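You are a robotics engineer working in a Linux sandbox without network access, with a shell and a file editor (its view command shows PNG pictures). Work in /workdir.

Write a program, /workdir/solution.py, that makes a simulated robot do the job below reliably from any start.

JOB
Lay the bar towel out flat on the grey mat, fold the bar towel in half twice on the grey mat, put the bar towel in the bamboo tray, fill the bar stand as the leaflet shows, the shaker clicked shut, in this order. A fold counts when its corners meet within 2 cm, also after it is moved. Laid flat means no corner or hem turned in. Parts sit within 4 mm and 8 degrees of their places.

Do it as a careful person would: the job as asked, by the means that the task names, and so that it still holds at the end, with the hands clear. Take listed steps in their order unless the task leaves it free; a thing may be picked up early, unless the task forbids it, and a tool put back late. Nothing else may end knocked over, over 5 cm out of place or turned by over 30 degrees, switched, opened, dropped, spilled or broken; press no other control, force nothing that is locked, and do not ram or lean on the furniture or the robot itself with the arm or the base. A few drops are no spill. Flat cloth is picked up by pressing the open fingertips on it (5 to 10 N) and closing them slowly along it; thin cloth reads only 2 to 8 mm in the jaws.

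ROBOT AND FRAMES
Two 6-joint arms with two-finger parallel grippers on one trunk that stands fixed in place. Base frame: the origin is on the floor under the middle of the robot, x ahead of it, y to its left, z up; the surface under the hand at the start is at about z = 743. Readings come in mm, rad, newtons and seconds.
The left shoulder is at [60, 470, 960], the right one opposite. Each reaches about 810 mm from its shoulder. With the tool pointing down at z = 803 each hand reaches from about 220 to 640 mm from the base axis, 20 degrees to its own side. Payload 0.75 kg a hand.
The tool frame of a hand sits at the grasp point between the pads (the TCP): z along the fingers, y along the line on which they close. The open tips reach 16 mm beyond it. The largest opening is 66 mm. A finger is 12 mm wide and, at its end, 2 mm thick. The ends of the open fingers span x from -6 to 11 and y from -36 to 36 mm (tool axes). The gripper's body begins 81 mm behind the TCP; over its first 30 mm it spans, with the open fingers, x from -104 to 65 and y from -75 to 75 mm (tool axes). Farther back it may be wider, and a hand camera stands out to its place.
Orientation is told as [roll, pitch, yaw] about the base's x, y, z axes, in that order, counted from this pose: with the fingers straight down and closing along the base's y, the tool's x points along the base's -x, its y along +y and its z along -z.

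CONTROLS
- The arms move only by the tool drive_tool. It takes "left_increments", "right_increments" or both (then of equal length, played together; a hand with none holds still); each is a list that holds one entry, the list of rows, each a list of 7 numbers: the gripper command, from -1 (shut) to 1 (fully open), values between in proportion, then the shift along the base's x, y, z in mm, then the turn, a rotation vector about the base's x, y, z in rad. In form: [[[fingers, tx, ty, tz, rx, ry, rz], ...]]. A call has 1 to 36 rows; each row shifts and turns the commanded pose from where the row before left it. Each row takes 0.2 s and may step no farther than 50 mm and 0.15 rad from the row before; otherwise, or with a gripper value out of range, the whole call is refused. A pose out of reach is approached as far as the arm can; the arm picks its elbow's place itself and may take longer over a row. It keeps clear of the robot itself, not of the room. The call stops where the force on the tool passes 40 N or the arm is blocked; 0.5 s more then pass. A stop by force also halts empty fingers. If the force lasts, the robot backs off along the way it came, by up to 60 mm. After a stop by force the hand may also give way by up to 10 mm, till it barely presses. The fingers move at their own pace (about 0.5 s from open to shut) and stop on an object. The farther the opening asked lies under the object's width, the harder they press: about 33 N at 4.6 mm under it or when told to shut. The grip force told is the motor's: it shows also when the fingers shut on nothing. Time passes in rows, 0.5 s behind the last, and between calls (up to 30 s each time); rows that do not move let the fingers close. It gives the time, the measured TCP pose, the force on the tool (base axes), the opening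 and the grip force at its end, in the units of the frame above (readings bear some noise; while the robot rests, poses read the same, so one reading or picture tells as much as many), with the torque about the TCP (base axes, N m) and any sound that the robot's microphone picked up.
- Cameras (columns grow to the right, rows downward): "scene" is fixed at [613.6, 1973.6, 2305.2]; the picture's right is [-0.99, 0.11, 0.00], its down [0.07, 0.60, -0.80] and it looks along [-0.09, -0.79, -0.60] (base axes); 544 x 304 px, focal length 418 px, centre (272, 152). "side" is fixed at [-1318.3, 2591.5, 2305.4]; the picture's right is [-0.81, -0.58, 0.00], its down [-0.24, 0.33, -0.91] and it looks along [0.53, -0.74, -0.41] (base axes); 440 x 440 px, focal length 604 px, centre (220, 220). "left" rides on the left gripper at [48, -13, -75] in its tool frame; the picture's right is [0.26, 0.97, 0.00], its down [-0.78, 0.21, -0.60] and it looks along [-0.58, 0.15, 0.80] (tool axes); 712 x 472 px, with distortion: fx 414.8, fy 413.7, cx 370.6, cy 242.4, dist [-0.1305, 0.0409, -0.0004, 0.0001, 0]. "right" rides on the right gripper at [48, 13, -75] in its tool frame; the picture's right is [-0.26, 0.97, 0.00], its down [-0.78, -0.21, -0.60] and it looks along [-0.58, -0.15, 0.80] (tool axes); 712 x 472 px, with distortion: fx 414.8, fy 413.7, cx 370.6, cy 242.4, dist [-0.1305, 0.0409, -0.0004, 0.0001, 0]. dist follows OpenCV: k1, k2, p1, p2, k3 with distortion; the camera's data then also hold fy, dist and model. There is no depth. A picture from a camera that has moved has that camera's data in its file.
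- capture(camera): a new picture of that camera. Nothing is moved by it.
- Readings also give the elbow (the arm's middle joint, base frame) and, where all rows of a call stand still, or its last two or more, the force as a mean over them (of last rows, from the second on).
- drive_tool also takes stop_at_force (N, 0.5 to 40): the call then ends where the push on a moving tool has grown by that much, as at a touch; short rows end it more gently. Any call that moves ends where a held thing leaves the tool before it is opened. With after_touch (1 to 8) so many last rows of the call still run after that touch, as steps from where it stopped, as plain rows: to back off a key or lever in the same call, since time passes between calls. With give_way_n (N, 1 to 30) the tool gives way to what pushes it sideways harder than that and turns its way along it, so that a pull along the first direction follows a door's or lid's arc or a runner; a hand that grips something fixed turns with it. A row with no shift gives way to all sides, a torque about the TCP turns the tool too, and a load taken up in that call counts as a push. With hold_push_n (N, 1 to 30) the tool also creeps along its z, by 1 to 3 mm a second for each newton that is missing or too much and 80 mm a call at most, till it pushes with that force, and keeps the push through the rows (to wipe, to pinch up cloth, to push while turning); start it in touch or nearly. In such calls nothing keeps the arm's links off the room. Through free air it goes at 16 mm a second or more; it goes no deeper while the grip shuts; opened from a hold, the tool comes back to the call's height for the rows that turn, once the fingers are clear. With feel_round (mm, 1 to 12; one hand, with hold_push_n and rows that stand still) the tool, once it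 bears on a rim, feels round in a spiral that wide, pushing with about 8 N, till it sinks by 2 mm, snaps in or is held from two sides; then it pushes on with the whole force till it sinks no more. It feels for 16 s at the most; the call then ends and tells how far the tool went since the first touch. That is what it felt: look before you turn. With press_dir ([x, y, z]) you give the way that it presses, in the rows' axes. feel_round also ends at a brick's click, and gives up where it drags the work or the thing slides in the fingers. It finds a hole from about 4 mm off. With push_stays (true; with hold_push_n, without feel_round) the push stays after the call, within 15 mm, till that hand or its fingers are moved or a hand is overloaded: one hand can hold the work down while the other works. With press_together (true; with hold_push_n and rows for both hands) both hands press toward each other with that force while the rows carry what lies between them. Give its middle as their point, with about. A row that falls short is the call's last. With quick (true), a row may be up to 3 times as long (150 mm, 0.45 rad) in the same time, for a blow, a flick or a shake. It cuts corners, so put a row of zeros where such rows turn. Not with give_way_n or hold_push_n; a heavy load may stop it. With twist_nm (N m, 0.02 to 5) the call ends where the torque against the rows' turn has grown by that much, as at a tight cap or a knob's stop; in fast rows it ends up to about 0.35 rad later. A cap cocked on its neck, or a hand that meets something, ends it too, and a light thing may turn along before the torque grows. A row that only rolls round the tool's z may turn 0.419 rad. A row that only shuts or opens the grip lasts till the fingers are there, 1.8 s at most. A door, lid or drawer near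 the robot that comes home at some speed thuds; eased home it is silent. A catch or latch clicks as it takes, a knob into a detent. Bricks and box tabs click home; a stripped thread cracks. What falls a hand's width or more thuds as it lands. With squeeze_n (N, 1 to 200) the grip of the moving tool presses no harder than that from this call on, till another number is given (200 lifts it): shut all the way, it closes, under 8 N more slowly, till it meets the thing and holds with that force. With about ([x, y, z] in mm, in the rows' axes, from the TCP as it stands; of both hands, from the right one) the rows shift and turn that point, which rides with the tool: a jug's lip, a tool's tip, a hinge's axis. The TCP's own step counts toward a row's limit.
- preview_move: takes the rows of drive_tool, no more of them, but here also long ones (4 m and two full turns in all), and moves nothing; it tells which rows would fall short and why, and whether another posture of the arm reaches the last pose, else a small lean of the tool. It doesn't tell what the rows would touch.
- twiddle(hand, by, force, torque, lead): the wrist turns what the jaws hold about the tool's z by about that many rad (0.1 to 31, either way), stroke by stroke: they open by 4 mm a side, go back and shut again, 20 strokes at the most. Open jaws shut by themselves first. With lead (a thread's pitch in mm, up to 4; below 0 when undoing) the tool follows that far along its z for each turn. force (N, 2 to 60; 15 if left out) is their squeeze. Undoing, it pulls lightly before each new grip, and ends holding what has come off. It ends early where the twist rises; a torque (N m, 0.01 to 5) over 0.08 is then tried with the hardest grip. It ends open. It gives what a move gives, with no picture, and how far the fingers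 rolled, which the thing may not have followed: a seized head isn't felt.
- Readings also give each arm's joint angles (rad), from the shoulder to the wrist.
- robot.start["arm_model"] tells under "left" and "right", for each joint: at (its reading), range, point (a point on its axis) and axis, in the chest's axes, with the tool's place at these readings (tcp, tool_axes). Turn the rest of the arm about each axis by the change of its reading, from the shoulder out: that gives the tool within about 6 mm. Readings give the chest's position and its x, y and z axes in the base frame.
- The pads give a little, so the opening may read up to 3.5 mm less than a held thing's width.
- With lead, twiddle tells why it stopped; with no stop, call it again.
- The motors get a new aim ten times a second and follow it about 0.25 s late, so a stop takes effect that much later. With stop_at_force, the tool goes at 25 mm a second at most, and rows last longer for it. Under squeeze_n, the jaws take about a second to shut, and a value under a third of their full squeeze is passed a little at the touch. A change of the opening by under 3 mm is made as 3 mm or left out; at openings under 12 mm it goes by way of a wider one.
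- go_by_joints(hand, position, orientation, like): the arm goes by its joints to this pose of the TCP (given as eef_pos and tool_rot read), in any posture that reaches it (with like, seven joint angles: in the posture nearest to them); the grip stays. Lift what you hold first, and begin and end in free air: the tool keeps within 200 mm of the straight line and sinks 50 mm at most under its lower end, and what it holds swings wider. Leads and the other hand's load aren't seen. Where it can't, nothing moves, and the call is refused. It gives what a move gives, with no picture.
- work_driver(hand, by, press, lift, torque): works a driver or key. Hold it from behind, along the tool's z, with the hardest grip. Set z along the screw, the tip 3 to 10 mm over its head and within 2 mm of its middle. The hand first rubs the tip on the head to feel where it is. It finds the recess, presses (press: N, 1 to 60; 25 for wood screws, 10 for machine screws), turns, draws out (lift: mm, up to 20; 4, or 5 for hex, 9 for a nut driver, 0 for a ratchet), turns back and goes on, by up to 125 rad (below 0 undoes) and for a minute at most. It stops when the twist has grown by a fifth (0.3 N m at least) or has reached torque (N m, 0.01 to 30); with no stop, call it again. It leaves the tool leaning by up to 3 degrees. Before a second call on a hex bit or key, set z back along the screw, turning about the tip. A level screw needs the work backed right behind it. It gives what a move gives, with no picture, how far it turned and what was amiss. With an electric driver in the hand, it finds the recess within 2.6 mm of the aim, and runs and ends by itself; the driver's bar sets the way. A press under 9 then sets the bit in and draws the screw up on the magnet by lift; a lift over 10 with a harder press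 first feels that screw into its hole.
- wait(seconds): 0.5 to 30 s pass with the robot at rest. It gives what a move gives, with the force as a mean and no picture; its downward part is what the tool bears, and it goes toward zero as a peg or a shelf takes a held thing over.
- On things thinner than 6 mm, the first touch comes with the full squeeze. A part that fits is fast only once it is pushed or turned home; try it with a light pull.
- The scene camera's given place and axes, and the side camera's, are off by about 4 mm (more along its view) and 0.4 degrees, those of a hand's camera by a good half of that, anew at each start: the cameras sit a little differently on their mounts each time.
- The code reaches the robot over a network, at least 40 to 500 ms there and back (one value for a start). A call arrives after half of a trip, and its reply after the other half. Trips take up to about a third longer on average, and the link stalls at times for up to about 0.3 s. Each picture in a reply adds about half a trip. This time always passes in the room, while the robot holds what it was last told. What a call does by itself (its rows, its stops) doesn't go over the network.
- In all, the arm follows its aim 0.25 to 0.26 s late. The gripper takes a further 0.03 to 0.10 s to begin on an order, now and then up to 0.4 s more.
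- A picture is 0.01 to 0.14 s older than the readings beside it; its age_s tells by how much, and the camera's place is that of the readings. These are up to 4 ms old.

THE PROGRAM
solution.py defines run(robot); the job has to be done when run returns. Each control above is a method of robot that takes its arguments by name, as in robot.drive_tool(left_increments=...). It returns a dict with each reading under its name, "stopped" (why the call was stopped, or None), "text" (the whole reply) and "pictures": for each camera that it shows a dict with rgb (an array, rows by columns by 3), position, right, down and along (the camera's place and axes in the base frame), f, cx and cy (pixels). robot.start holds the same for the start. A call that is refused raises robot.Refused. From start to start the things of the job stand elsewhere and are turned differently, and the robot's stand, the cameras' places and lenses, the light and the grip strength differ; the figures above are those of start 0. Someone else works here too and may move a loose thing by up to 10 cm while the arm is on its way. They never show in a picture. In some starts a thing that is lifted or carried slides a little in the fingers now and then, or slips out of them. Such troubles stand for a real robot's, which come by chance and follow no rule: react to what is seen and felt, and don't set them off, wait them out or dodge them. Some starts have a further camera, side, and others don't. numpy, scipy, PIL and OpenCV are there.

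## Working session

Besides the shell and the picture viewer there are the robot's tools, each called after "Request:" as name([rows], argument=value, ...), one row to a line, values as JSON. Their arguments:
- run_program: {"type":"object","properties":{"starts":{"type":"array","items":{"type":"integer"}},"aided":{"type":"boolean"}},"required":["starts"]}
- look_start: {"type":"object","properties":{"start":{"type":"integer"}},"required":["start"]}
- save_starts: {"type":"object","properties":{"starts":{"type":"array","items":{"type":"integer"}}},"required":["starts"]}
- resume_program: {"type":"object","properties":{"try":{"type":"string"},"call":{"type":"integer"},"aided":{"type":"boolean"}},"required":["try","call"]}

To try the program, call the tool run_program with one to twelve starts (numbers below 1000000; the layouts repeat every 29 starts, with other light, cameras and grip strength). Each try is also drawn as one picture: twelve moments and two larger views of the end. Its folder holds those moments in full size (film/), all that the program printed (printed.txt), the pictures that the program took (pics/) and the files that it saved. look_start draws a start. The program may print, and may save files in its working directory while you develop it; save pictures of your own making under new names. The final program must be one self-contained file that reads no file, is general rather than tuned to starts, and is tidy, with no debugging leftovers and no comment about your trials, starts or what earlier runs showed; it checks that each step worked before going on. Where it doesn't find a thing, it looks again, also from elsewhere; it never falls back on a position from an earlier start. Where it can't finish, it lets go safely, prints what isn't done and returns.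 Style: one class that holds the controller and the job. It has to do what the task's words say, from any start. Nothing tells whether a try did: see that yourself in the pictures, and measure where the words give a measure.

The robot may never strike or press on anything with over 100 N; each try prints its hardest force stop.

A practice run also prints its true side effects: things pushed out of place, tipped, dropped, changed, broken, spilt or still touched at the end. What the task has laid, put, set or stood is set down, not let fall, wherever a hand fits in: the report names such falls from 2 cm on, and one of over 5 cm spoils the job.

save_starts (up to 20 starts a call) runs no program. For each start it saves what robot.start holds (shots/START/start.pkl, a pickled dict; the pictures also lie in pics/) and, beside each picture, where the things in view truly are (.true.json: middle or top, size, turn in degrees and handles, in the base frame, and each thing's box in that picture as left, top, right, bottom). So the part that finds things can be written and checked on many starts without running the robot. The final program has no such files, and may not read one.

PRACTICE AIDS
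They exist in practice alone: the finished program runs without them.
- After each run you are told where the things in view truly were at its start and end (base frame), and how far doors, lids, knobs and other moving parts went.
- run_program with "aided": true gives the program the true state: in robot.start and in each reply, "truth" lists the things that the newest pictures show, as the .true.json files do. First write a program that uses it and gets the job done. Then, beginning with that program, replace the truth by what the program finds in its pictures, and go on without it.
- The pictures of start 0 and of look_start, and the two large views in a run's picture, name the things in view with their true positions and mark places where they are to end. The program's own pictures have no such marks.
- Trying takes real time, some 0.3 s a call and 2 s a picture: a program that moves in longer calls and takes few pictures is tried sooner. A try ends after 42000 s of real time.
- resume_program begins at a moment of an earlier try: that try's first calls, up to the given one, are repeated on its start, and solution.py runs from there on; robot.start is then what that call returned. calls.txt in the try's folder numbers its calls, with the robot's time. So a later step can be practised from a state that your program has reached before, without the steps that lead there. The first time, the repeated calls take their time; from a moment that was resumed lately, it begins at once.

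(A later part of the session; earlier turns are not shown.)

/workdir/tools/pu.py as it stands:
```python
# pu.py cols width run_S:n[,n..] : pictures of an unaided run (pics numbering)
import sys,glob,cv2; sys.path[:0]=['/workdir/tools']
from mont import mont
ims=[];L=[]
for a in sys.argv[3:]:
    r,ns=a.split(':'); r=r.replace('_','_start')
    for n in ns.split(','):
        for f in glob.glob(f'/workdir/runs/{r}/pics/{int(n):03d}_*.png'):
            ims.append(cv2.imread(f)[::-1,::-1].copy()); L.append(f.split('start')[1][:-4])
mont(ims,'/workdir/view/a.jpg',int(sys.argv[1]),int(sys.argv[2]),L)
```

View /workdir/view/a.jpg

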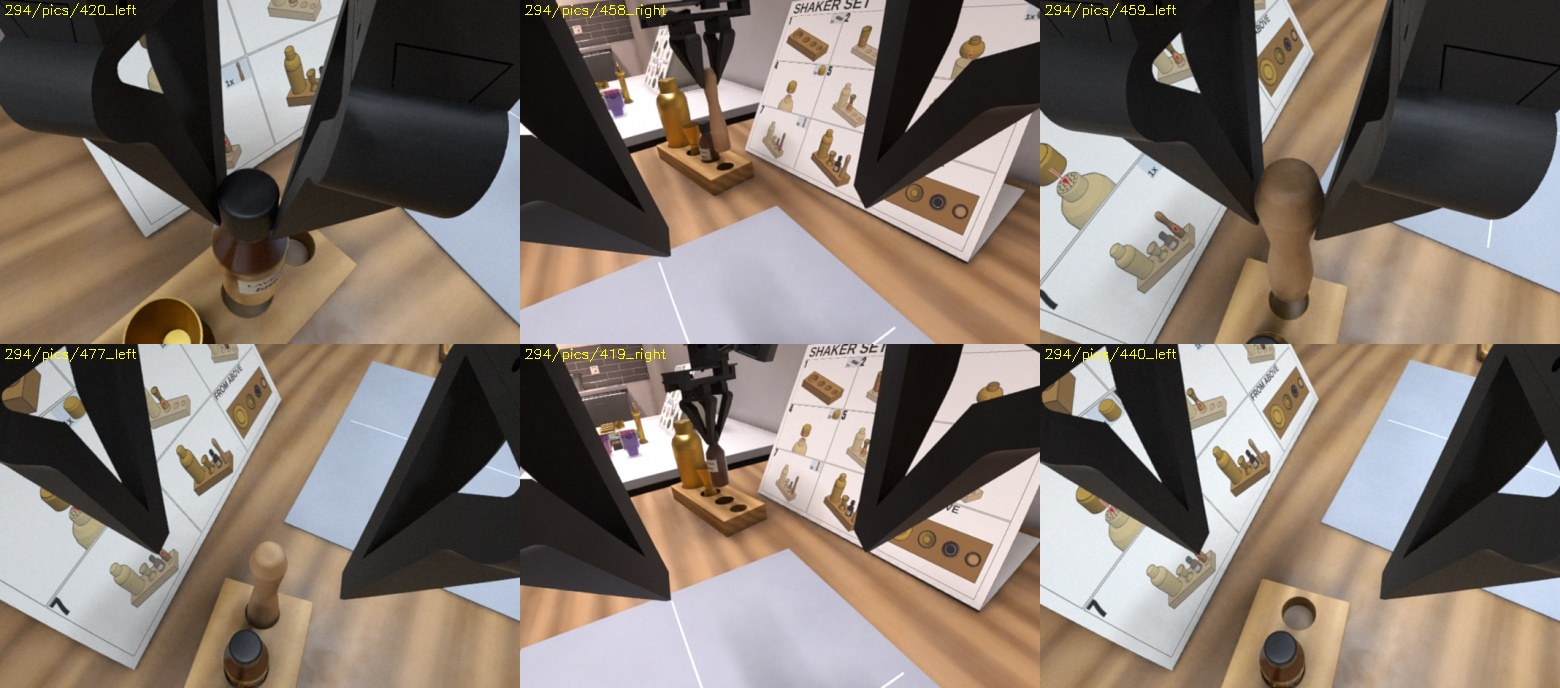

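```bash
cd /workdir; grep -n "    def " solution.py | awk -F'def ' '{print $2}' | cut -d'(' -f1 | tr '\n' ' '; echo; cat tools/mont.py; for s in 307 291 292 293 294 295 296 297 298 299 300 301; do echo "== $s: $(ls runs/133_start$s/pics/*.png | xargs -n1 basename | sed 's/_left.png/L/;s/_right.png/R/' | grep -v png | tr '\n' ' ')"; done
```

```text
__init__ read_arm read_pose read_mount chain weight_torque invert joints true_pose pose tip shoulder outward posture arm_angles reach in_reach aloft gap force drive aim_of follow glide swing set_fingers look place_view viewing_pose crests mat_marks mat_lines find_mat fit_mount camera fit_arms adopt misses resting_pose calibrate look_at see_towel outline_corners open_length stripe_direction find_towel measure_towel stripe_end check_fold check_folds inspect_corner inspect_hems stripe_margins lies_flat find_edge survey_mat survey_strip see_tray find_tray survey_tray ground first_clear touch_pose facing pair span has_cloth check_hold come_down rise close_on_cloth pinch take_edge poses carry tauten let_go leave_towel take_corner take_side take_any_corner merit pick_up_towel trail hold_diagonal lay_doubled merit hold_long_hem towel_place lay_out take_hem merit spread_towel fold_lengthwise slant slide_to_middle square_grip lead_edge fold_across draw_into_tray put_towel_away fingers_in see_edges traced likeness likeness_map beside_stand in_sight fit_edges misses fit_part model side_view fit_held pose model fit_stand place search_stand fit_fallen pose model search_fallen search_bar survey_bar see_label room seat free_place grip_room route grip_merit plan_move plan_raising merit look_over look_down_at check_part check_stand label_turn levers lower holds_part grip_part take_part carry_part press click_home close_cap hover set_down insert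 stand_part bring_part raise_part prepare_move plan room move_part clear_hand release_part fill_stand clear_hands work 
import sys,cv2,numpy as np
import os
if os.path.exists("/workdir/view/a.jpg"): os.remove("/workdir/view/a.jpg")
def mont(files,out,cols=3,w=None,labels=None):
    ims=[cv2.imread(f) if isinstance(f,str) else f for f in files]
    W=w or max(i.shape[1] for i in ims)
    ims=[cv2.resize(i,(W,int(i.shape[0]*W/i.shape[1])),interpolation=cv2.INTER_AREA if W<i.shape[1] else cv2.INTER_CUBIC) for i in ims]
    H=max(i.shape[0] for i in ims)
    rows=(len(ims)+cols-1)//cols
    M=np.zeros((rows*H,cols*W,3),np.uint8)
    for k,i in enumerate(ims):
        i=i.copy()
        lab=labels[k] if labels else (files[k][-28:] if isinstance(files[k],str) else str(k))
        cv2.putText(i,lab,(4,14),0,0.45,(0,255,255),1)
        M[(k//cols)*H:(k//cols)*H+i.shape[0],(k%cols)*W:(k%cols+1)*W]=i
    cv2.imwrite(out,M)
if __name__=='__main__':
    mont(sys.argv[4:],sys.argv[1],int(sys.argv[2]),int(sys.argv[3]))
== 307: 000L 000R 002L 003R 007L 009L 011L 014L 016L 018L 021L 023L 026L 028L 030L 033L 036R 039R 041R 043R 045R 048R 051R 053R 056R 058R 060R 063R 067L 070L 072L 075L 078R 081L 082R 084R 087R 104L 113L 115L 126L 142R 144R 159L 160R 162R 164R 180L 188L 196L 204L 212L 214L 228R 230R 245L 246R 248L 250R 252L 254R 256L 265R 279L 280R 282L 284R 286L 288R 314L 319L 326L 327R 330R 333R 343R 345R 348R 351L 353L 355L 357L 360L 362L 376R 377L 395L 397L 399L 415R 416L 432L 434L 449R 450L 474L 477L 491R 492L 503R 504L 516R 517L 526R 527L 537R 538L 556L 559L 561L 563L 565L 567L 569L 583R 584L 602L 604L 606L 621R 622L 640L 642L 
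== 291: 000L 000R 002L 003R 007L 009L 011L 014L 016L 018L 021L 023L 026L 028L 030L 033L 036R 039R 041R 043R 045R 048R 051R 053R 056R 058R 060R 063R 067L 069L 072L 074L 077R 080L 081R 083R 085R 103L 105L 122R 124R 139L 140R 142L 145R 147L 149R 179L 183L 191L 192R 196R 198R 209R 211R 213R 217L 219L 221L 223L 226L 228L 245R 246L 264L 267L 269L 284R 285L 299L 301L 317R 318L 343L 346L 360R 361L 382L 384L 386L 388L 391L 393L 395L 410R 411L 429L 431L 433L 448R 449L 468L 470L 
== 292: 000L 000R 002L 003R 007L 009L 011L 014L 016L 018L 021L 023L 026L 028L 030L 033L 036R 039R 041R 043R 046R 048R 051R 053R 056R 058R 060R 063R 067L 069L 072L 074L 077R 080L 081R 083R 085R 102L 104L 119R 121R 137L 138R 140L 143R 145L 147R 175L 180L 188L 189R 192R 195R 206R 208R 210R 214L 216L 218L 220L 223L 225L 241L 244L 246L 248L 251L 253L 269L 272L 274L 276L 279L 281L 311L 313L 329R 330L 349L 351L 353L 368R 369L 385L 387L 403R 404L 428L 430L 446R 447L 466L 468L 470L 473L 475L 477L 479L 493R 494L 514L 516L 518L 533R 534L 553L 555L 
== 293: 000L 000R 002L 003R 007L 009L 011L 014L 016L 018L 021L 023L 026L 028L 030L 033L 036R 039R 041R 043R 045R 048R 050R 053R 055R 057R 060R 062R 066L 069L 071L 073L 077R 080L 081R 083R 086R 103L 112L 120L 129L 131L 146R 148R 162R 170L 171R 173R 175R 191L 199L 200R 202R 204R 218L 226L 228L 242R 244R 258L 259R 261L 263R 265L 268R 294L 299L 306L 307R 310R 313R 323R 325R 328R 331L 333L 335L 337L 340L 342L 356R 357L 376L 378L 380L 396R 397L 412L 414L 429R 430L 453L 456L 471R 472L 481R 482L 493R 494L 504R 505L 524L 528L 530L 532L 534L 536L 538L 553R 554L 572L 574L 576L 578L 594R 595L 613L 615L 
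== 294: 000L 000R 002L 003R 007L 009L 011L 014L 016L 018L 021L 023L 026L 028L 030L 033L 036R 039R 041R 043R 045R 048R 050R 053R 055R 057R 060R 062R 066L 069L 071L 073L 076R 079L 080R 082R 084R 100L 109L 118L 127L 129L 145R 148R 163L 164R 166L 168R 170L 172R 200L 205L 212L 213R 217R 219R 230R 232R 235R 238L 240L 242L 244L 247L 249L 263R 264L 283L 285L 287L 302R 303L 319L 321L 336R 337L 352L 356L 371R 372L 391L 393L 395L 397L 400L 402L 404L 419R 420L 438L 440L 442L 458R 459L 477L 
== 295: 000L 000R 002L 003R 007L 009L 012L 014L 016L 019L 021L 024L 026L 029L 031L 034L 037R 040R 042R 044R 047R 049R 052R 054R 057R 059R 062R 064R 068L 071L 073L 076L 079R 082L 083R 085R 088R 105L 113L 114R 116R 118R 133L 142L 150L 158L 166L 169L 183R 185R 199R 206L 207R 210L 212R 214L 216R 218L 226R 239L 240R 242L 244R 246L 248R 250L 259R 273L 274R 276L 279R 281L 283R 285L 294R 308L 309R 311L 314R 316L 318R 344L 348L 356L 357R 360R 362R 373R 375R 377R 380L 382L 384L 386L 389L 391L 407R 408L 427L 429L 431L 446R 447L 462L 464L 479R 480L 498L 500L 516R 517L 529R 530L 548L 550L 552L 554L 556L 558L 560L 575R 576L 593L 595L 597L 612R 613L 631L 
== 296: 000L 000R 002L 003R 007L 009L 011L 014L 016L 018L 021L 023L 026L 028L 030L 033L 036R 039R 041R 043R 046R 048R 051R 053R 056R 058R 060R 063R 067L 069L 072L 074L 077R 080L 081R 083R 086R 103L 112L 121L 129L 138L 140L 155R 157R 171L 172R 174L 176R 178L 181R 208L 213L 220L 221R 225R 227R 238R 240R 243R 246L 248L 250L 252L 255L 257L 271R 272L 291L 293L 295L 310R 311L 327L 329L 345R 346L 371L 373L 388R 389L 400R 401L 414R 415L 426R 427L 445L 447L 450L 452L 454L 456L 458L 475L 477L 479L 481L 483L 485L 487L 489L 492L 494L 508R 509L 530L 532L 534L 548R 549L 568L 570L 
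== 297: 000L 000R 002L 003R 007L 009L 011L 014L 016L 018L 021L 023L 026L 028L 030L 033L 036R 039R 041R 043R 046R 048R 051R 053R 056R 058R 060R 063R 067L 070L 072L 075L 078R 081L 082R 084R 087R 103L 112L 120L 129L 131L 146R 148R 163L 164R 166L 168R 171L 173R 201L 205L 213L 214R 217R 220R 229R 239R 251L 252R 254R 256R 272L 279L 281L 296R 298R 311L 312R 314L 316R 318L 320R 346L 350L 358L 359R 362R 364R 375R 377R 379R 382L 384L 386L 389L 391L 393L 409R 410L 427L 429L 431L 446R 447L 462L 464L 479R 480L 505L 507L 522R 523L 542L 544L 546L 548L 550L 552L 554L 569R 570L 591L 593L 595L 611R 612L 631L 633L 
== 298: 000L 000R 002L 003R 007L 009L 012L 014L 016L 019L 021L 024L 026L 029L 031L 034L 037R 040R 042R 044R 047R 049R 052R 054R 057R 059R 062R 064R 068L 071L 073L 076L 079R 082L 083R 085R 088R 105L 114L 115R 117R 119R 135L 143L 144R 146R 148R 164L 172L 174L 188R 190R 205L 206R 208L 210R 212L 214R 216L 226R 240L 241R 243L 246R 248L 250R 252L 260R 275L 276R 278L 280R 282L 284R 311L 316L 323L 324R 328R 330R 341R 343R 345R 348L 350L 352L 354L 357L 359L 373R 374L 393L 395L 397L 413L 415L 417L 419L 421L 423L 438R 439L 453L 456L 471R 472L 496L 498L 513R 514L 523R 524L 539R 540L 550R 551L 566R 567L 576R 577L 587R 588L 601R 602L 613R 614L 627R 628L 640L 642L 644L 646L 649L 651L 665R 666L 687L 689L 691L 693L 695L 697L 699L 715R 716L 725R 726L 743L 745L 747L 749L 764R 765L 784L 786L 
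== 299: 000L 000R 002L 003R 007L 009L 011L 014L 016L 018L 021L 023L 026L 028L 030L 033L 036R 039R 041R 043R 045R 048R 050R 053R 055R 058R 060R 062R 066L 069L 071L 073L 076R 079L 080R 082R 084R 101L 103L 118R 120R 136L 137R 139L 141R 144L 146R 173L 178L 186L 187R 190R 193R 204R 206R 208R 212L 214L 216L 218L 221L 223L 238R 239L 257L 260L 262L 278R 279L 294L 297L 312R 313L 338L 340L 355R 356L 368R 369L 378R 379L 389R 390L 402R 403L 412R 413L 424R 425L 435R 436L 447R 448L 465R 466L 479L 481L 483L 485L 488L 490L 504R 505L 518R 519L 538L 540L 542L 545L 547L 549L 551L 566R 567L 585L 587L 589L 604R 605L 622L 
== 300: 000L 000R 002L 003R 007L 009L 011L 014L 016L 018L 021L 023L 026L 028L 030L 033L 037R 039R 041R 044R 046R 048R 051R 053R 056R 058R 060R 063R 067L 070L 072L 075L 078R 081L 082R 084R 087R 104L 106L 121R 123R 139L 140R 142L 144R 146L 149R 151L 160R 176L 177R 179L 181R 184L 186R 188L 198R 212L 213R 216L 218R 220L 222R 249L 253L 261L 262R 265R 267R 278R 281R 283R 286L 288L 290L 292L 295L 297L 311R 312L 330L 332L 334L 349R 350L 366L 368L 384R 385L 411L 413L 427R 428L 448L 450L 452L 454L 456L 458L 461L 477L 479L 481L 483L 486L 488L 490L 492L 494L 496L 512R 513L 531L 533L 535L 550R 551L 568L 570L 
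== 301: 000L 000R 002L 003R 007L 009L 011L 014L 016L 018L 021L 023L 026L 028L 030L 033L 036R 039R 041R 043R 045R 048R 051R 053R 056R 058R 060R 063R 067L 069L 072L 074L 077R 080L 081R 083R 086R 102L 103R 105R 108R 125L 127L 142R 144R 160L 161R 163L 165R 167L 170R 200L 205L 213L 214R 217R 220R 231R 233R 235R 238L 241L 243L 245L 248L 250L 264R 265L 283L 285L 287L 302R 303L 317L 319L 334R 335L 360L 362L 378R 379L 398L 400L 402L 404L 406L 409L 411L 425R 426L 445L 447L 449L 451L 466R 467L 484L 486L 
```

```bash
cd /workdir && python3 tools/pu.py 4 480 133_307:279,280 133_291:139,140 133_292:137,138 133_293:258,259 133_294:163,164 133_295:308,309 && cp view/a.jpg view/b.jpg && python3 tools/pu.py 4 480 133_296:171,172 133_297:311,312 133_298:275,276 133_299:136,137 133_300:212,213 133_301:160,161
```

```text
(no output)
```

View /workdir/view/b.jpg

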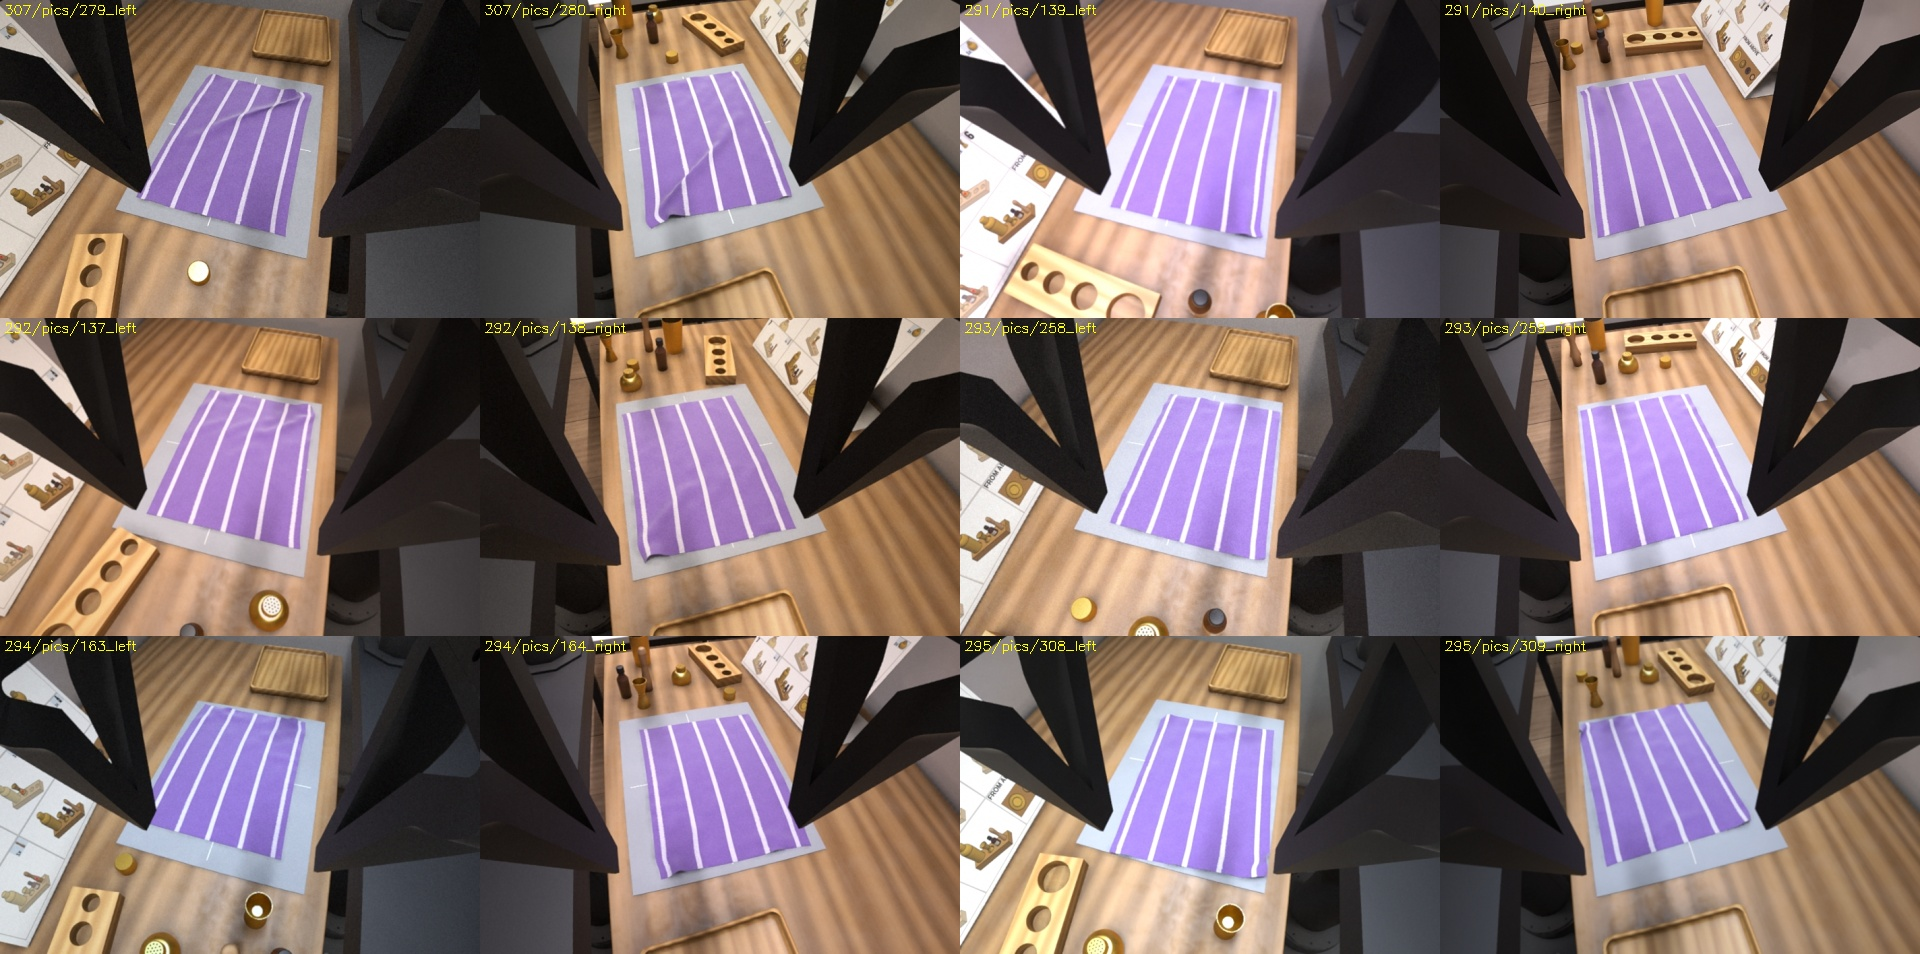

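View /workdir/view/a.jpg

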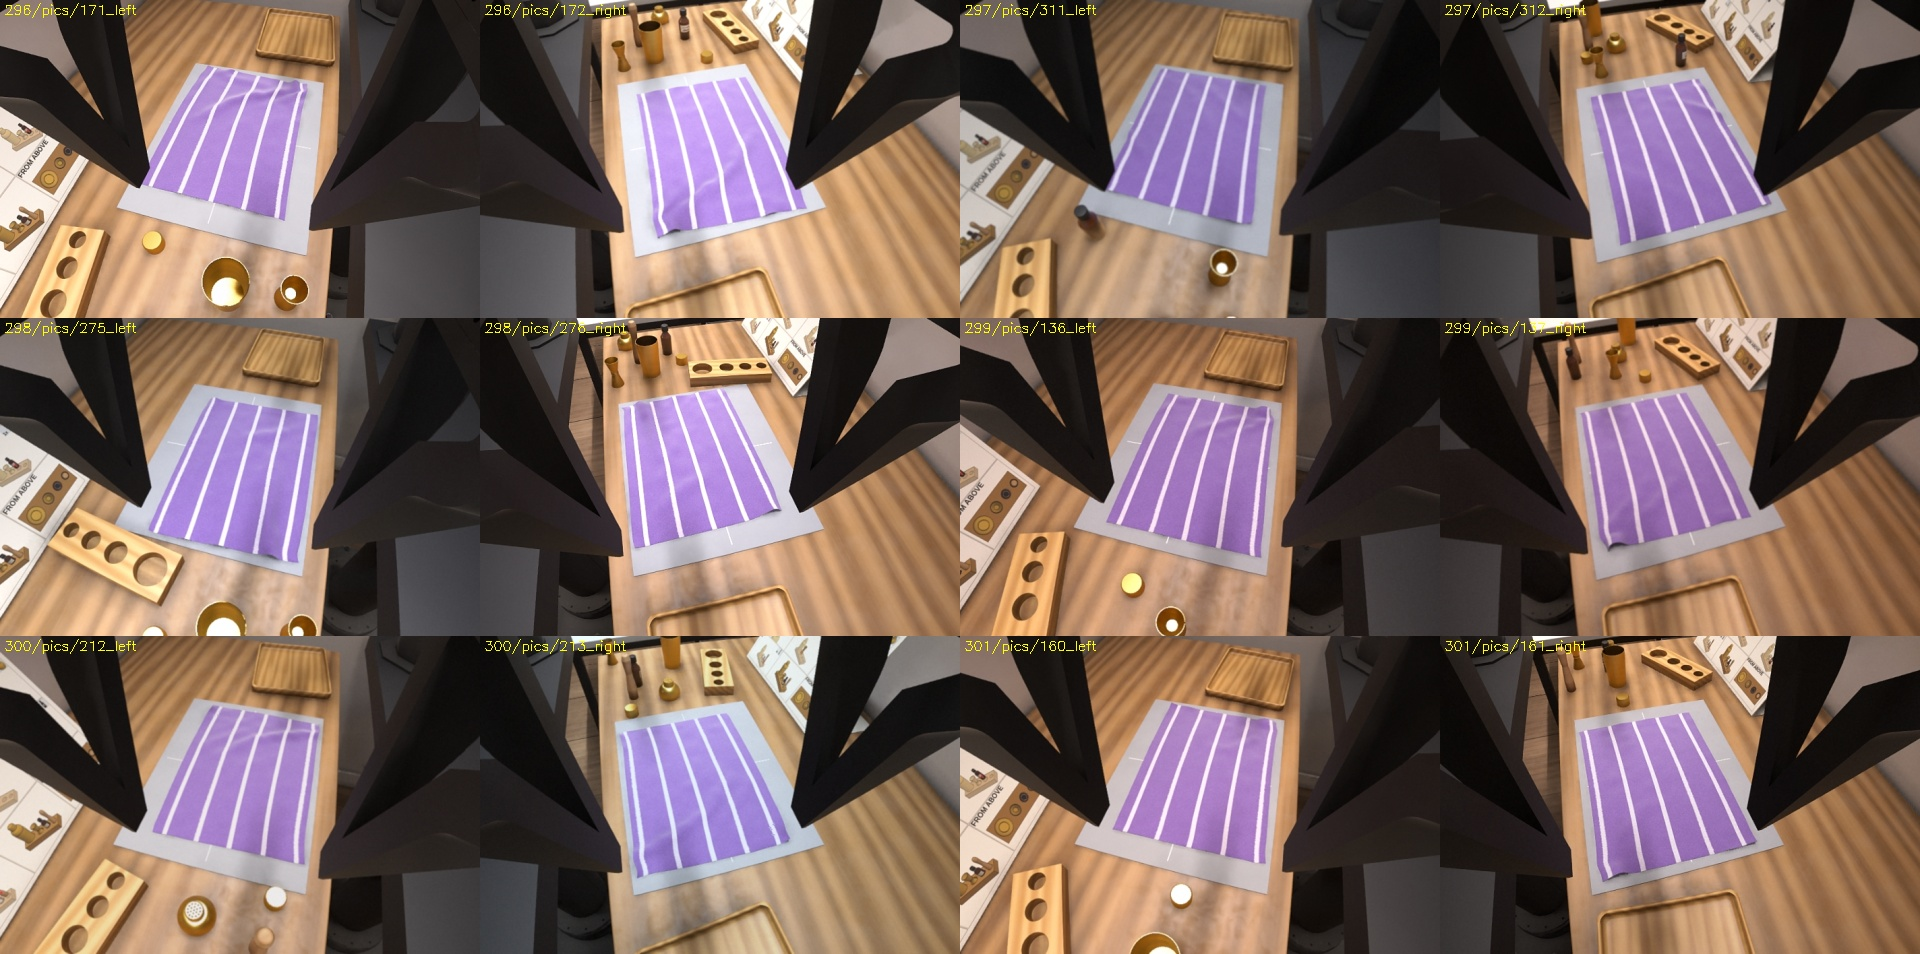

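```bash
cd /workdir && python3 tools/pu.py 5 384 133_292:223,225,241,244,251,269,272,279,311,313 133_296:456,458,475,477,479,481,483,485,492,494 133_300:458,461,477,479,481,483,486,488,494,496 && cp view/a.jpg view/b.jpg && python3 tools/pu.py 5 384 133_298:397,413,415,421,423,513,566,627,640,651,665,687,715,725,786 133_299:355,402,447,465,479,488,490,504,518,538,622
```

```text
(no output)
```

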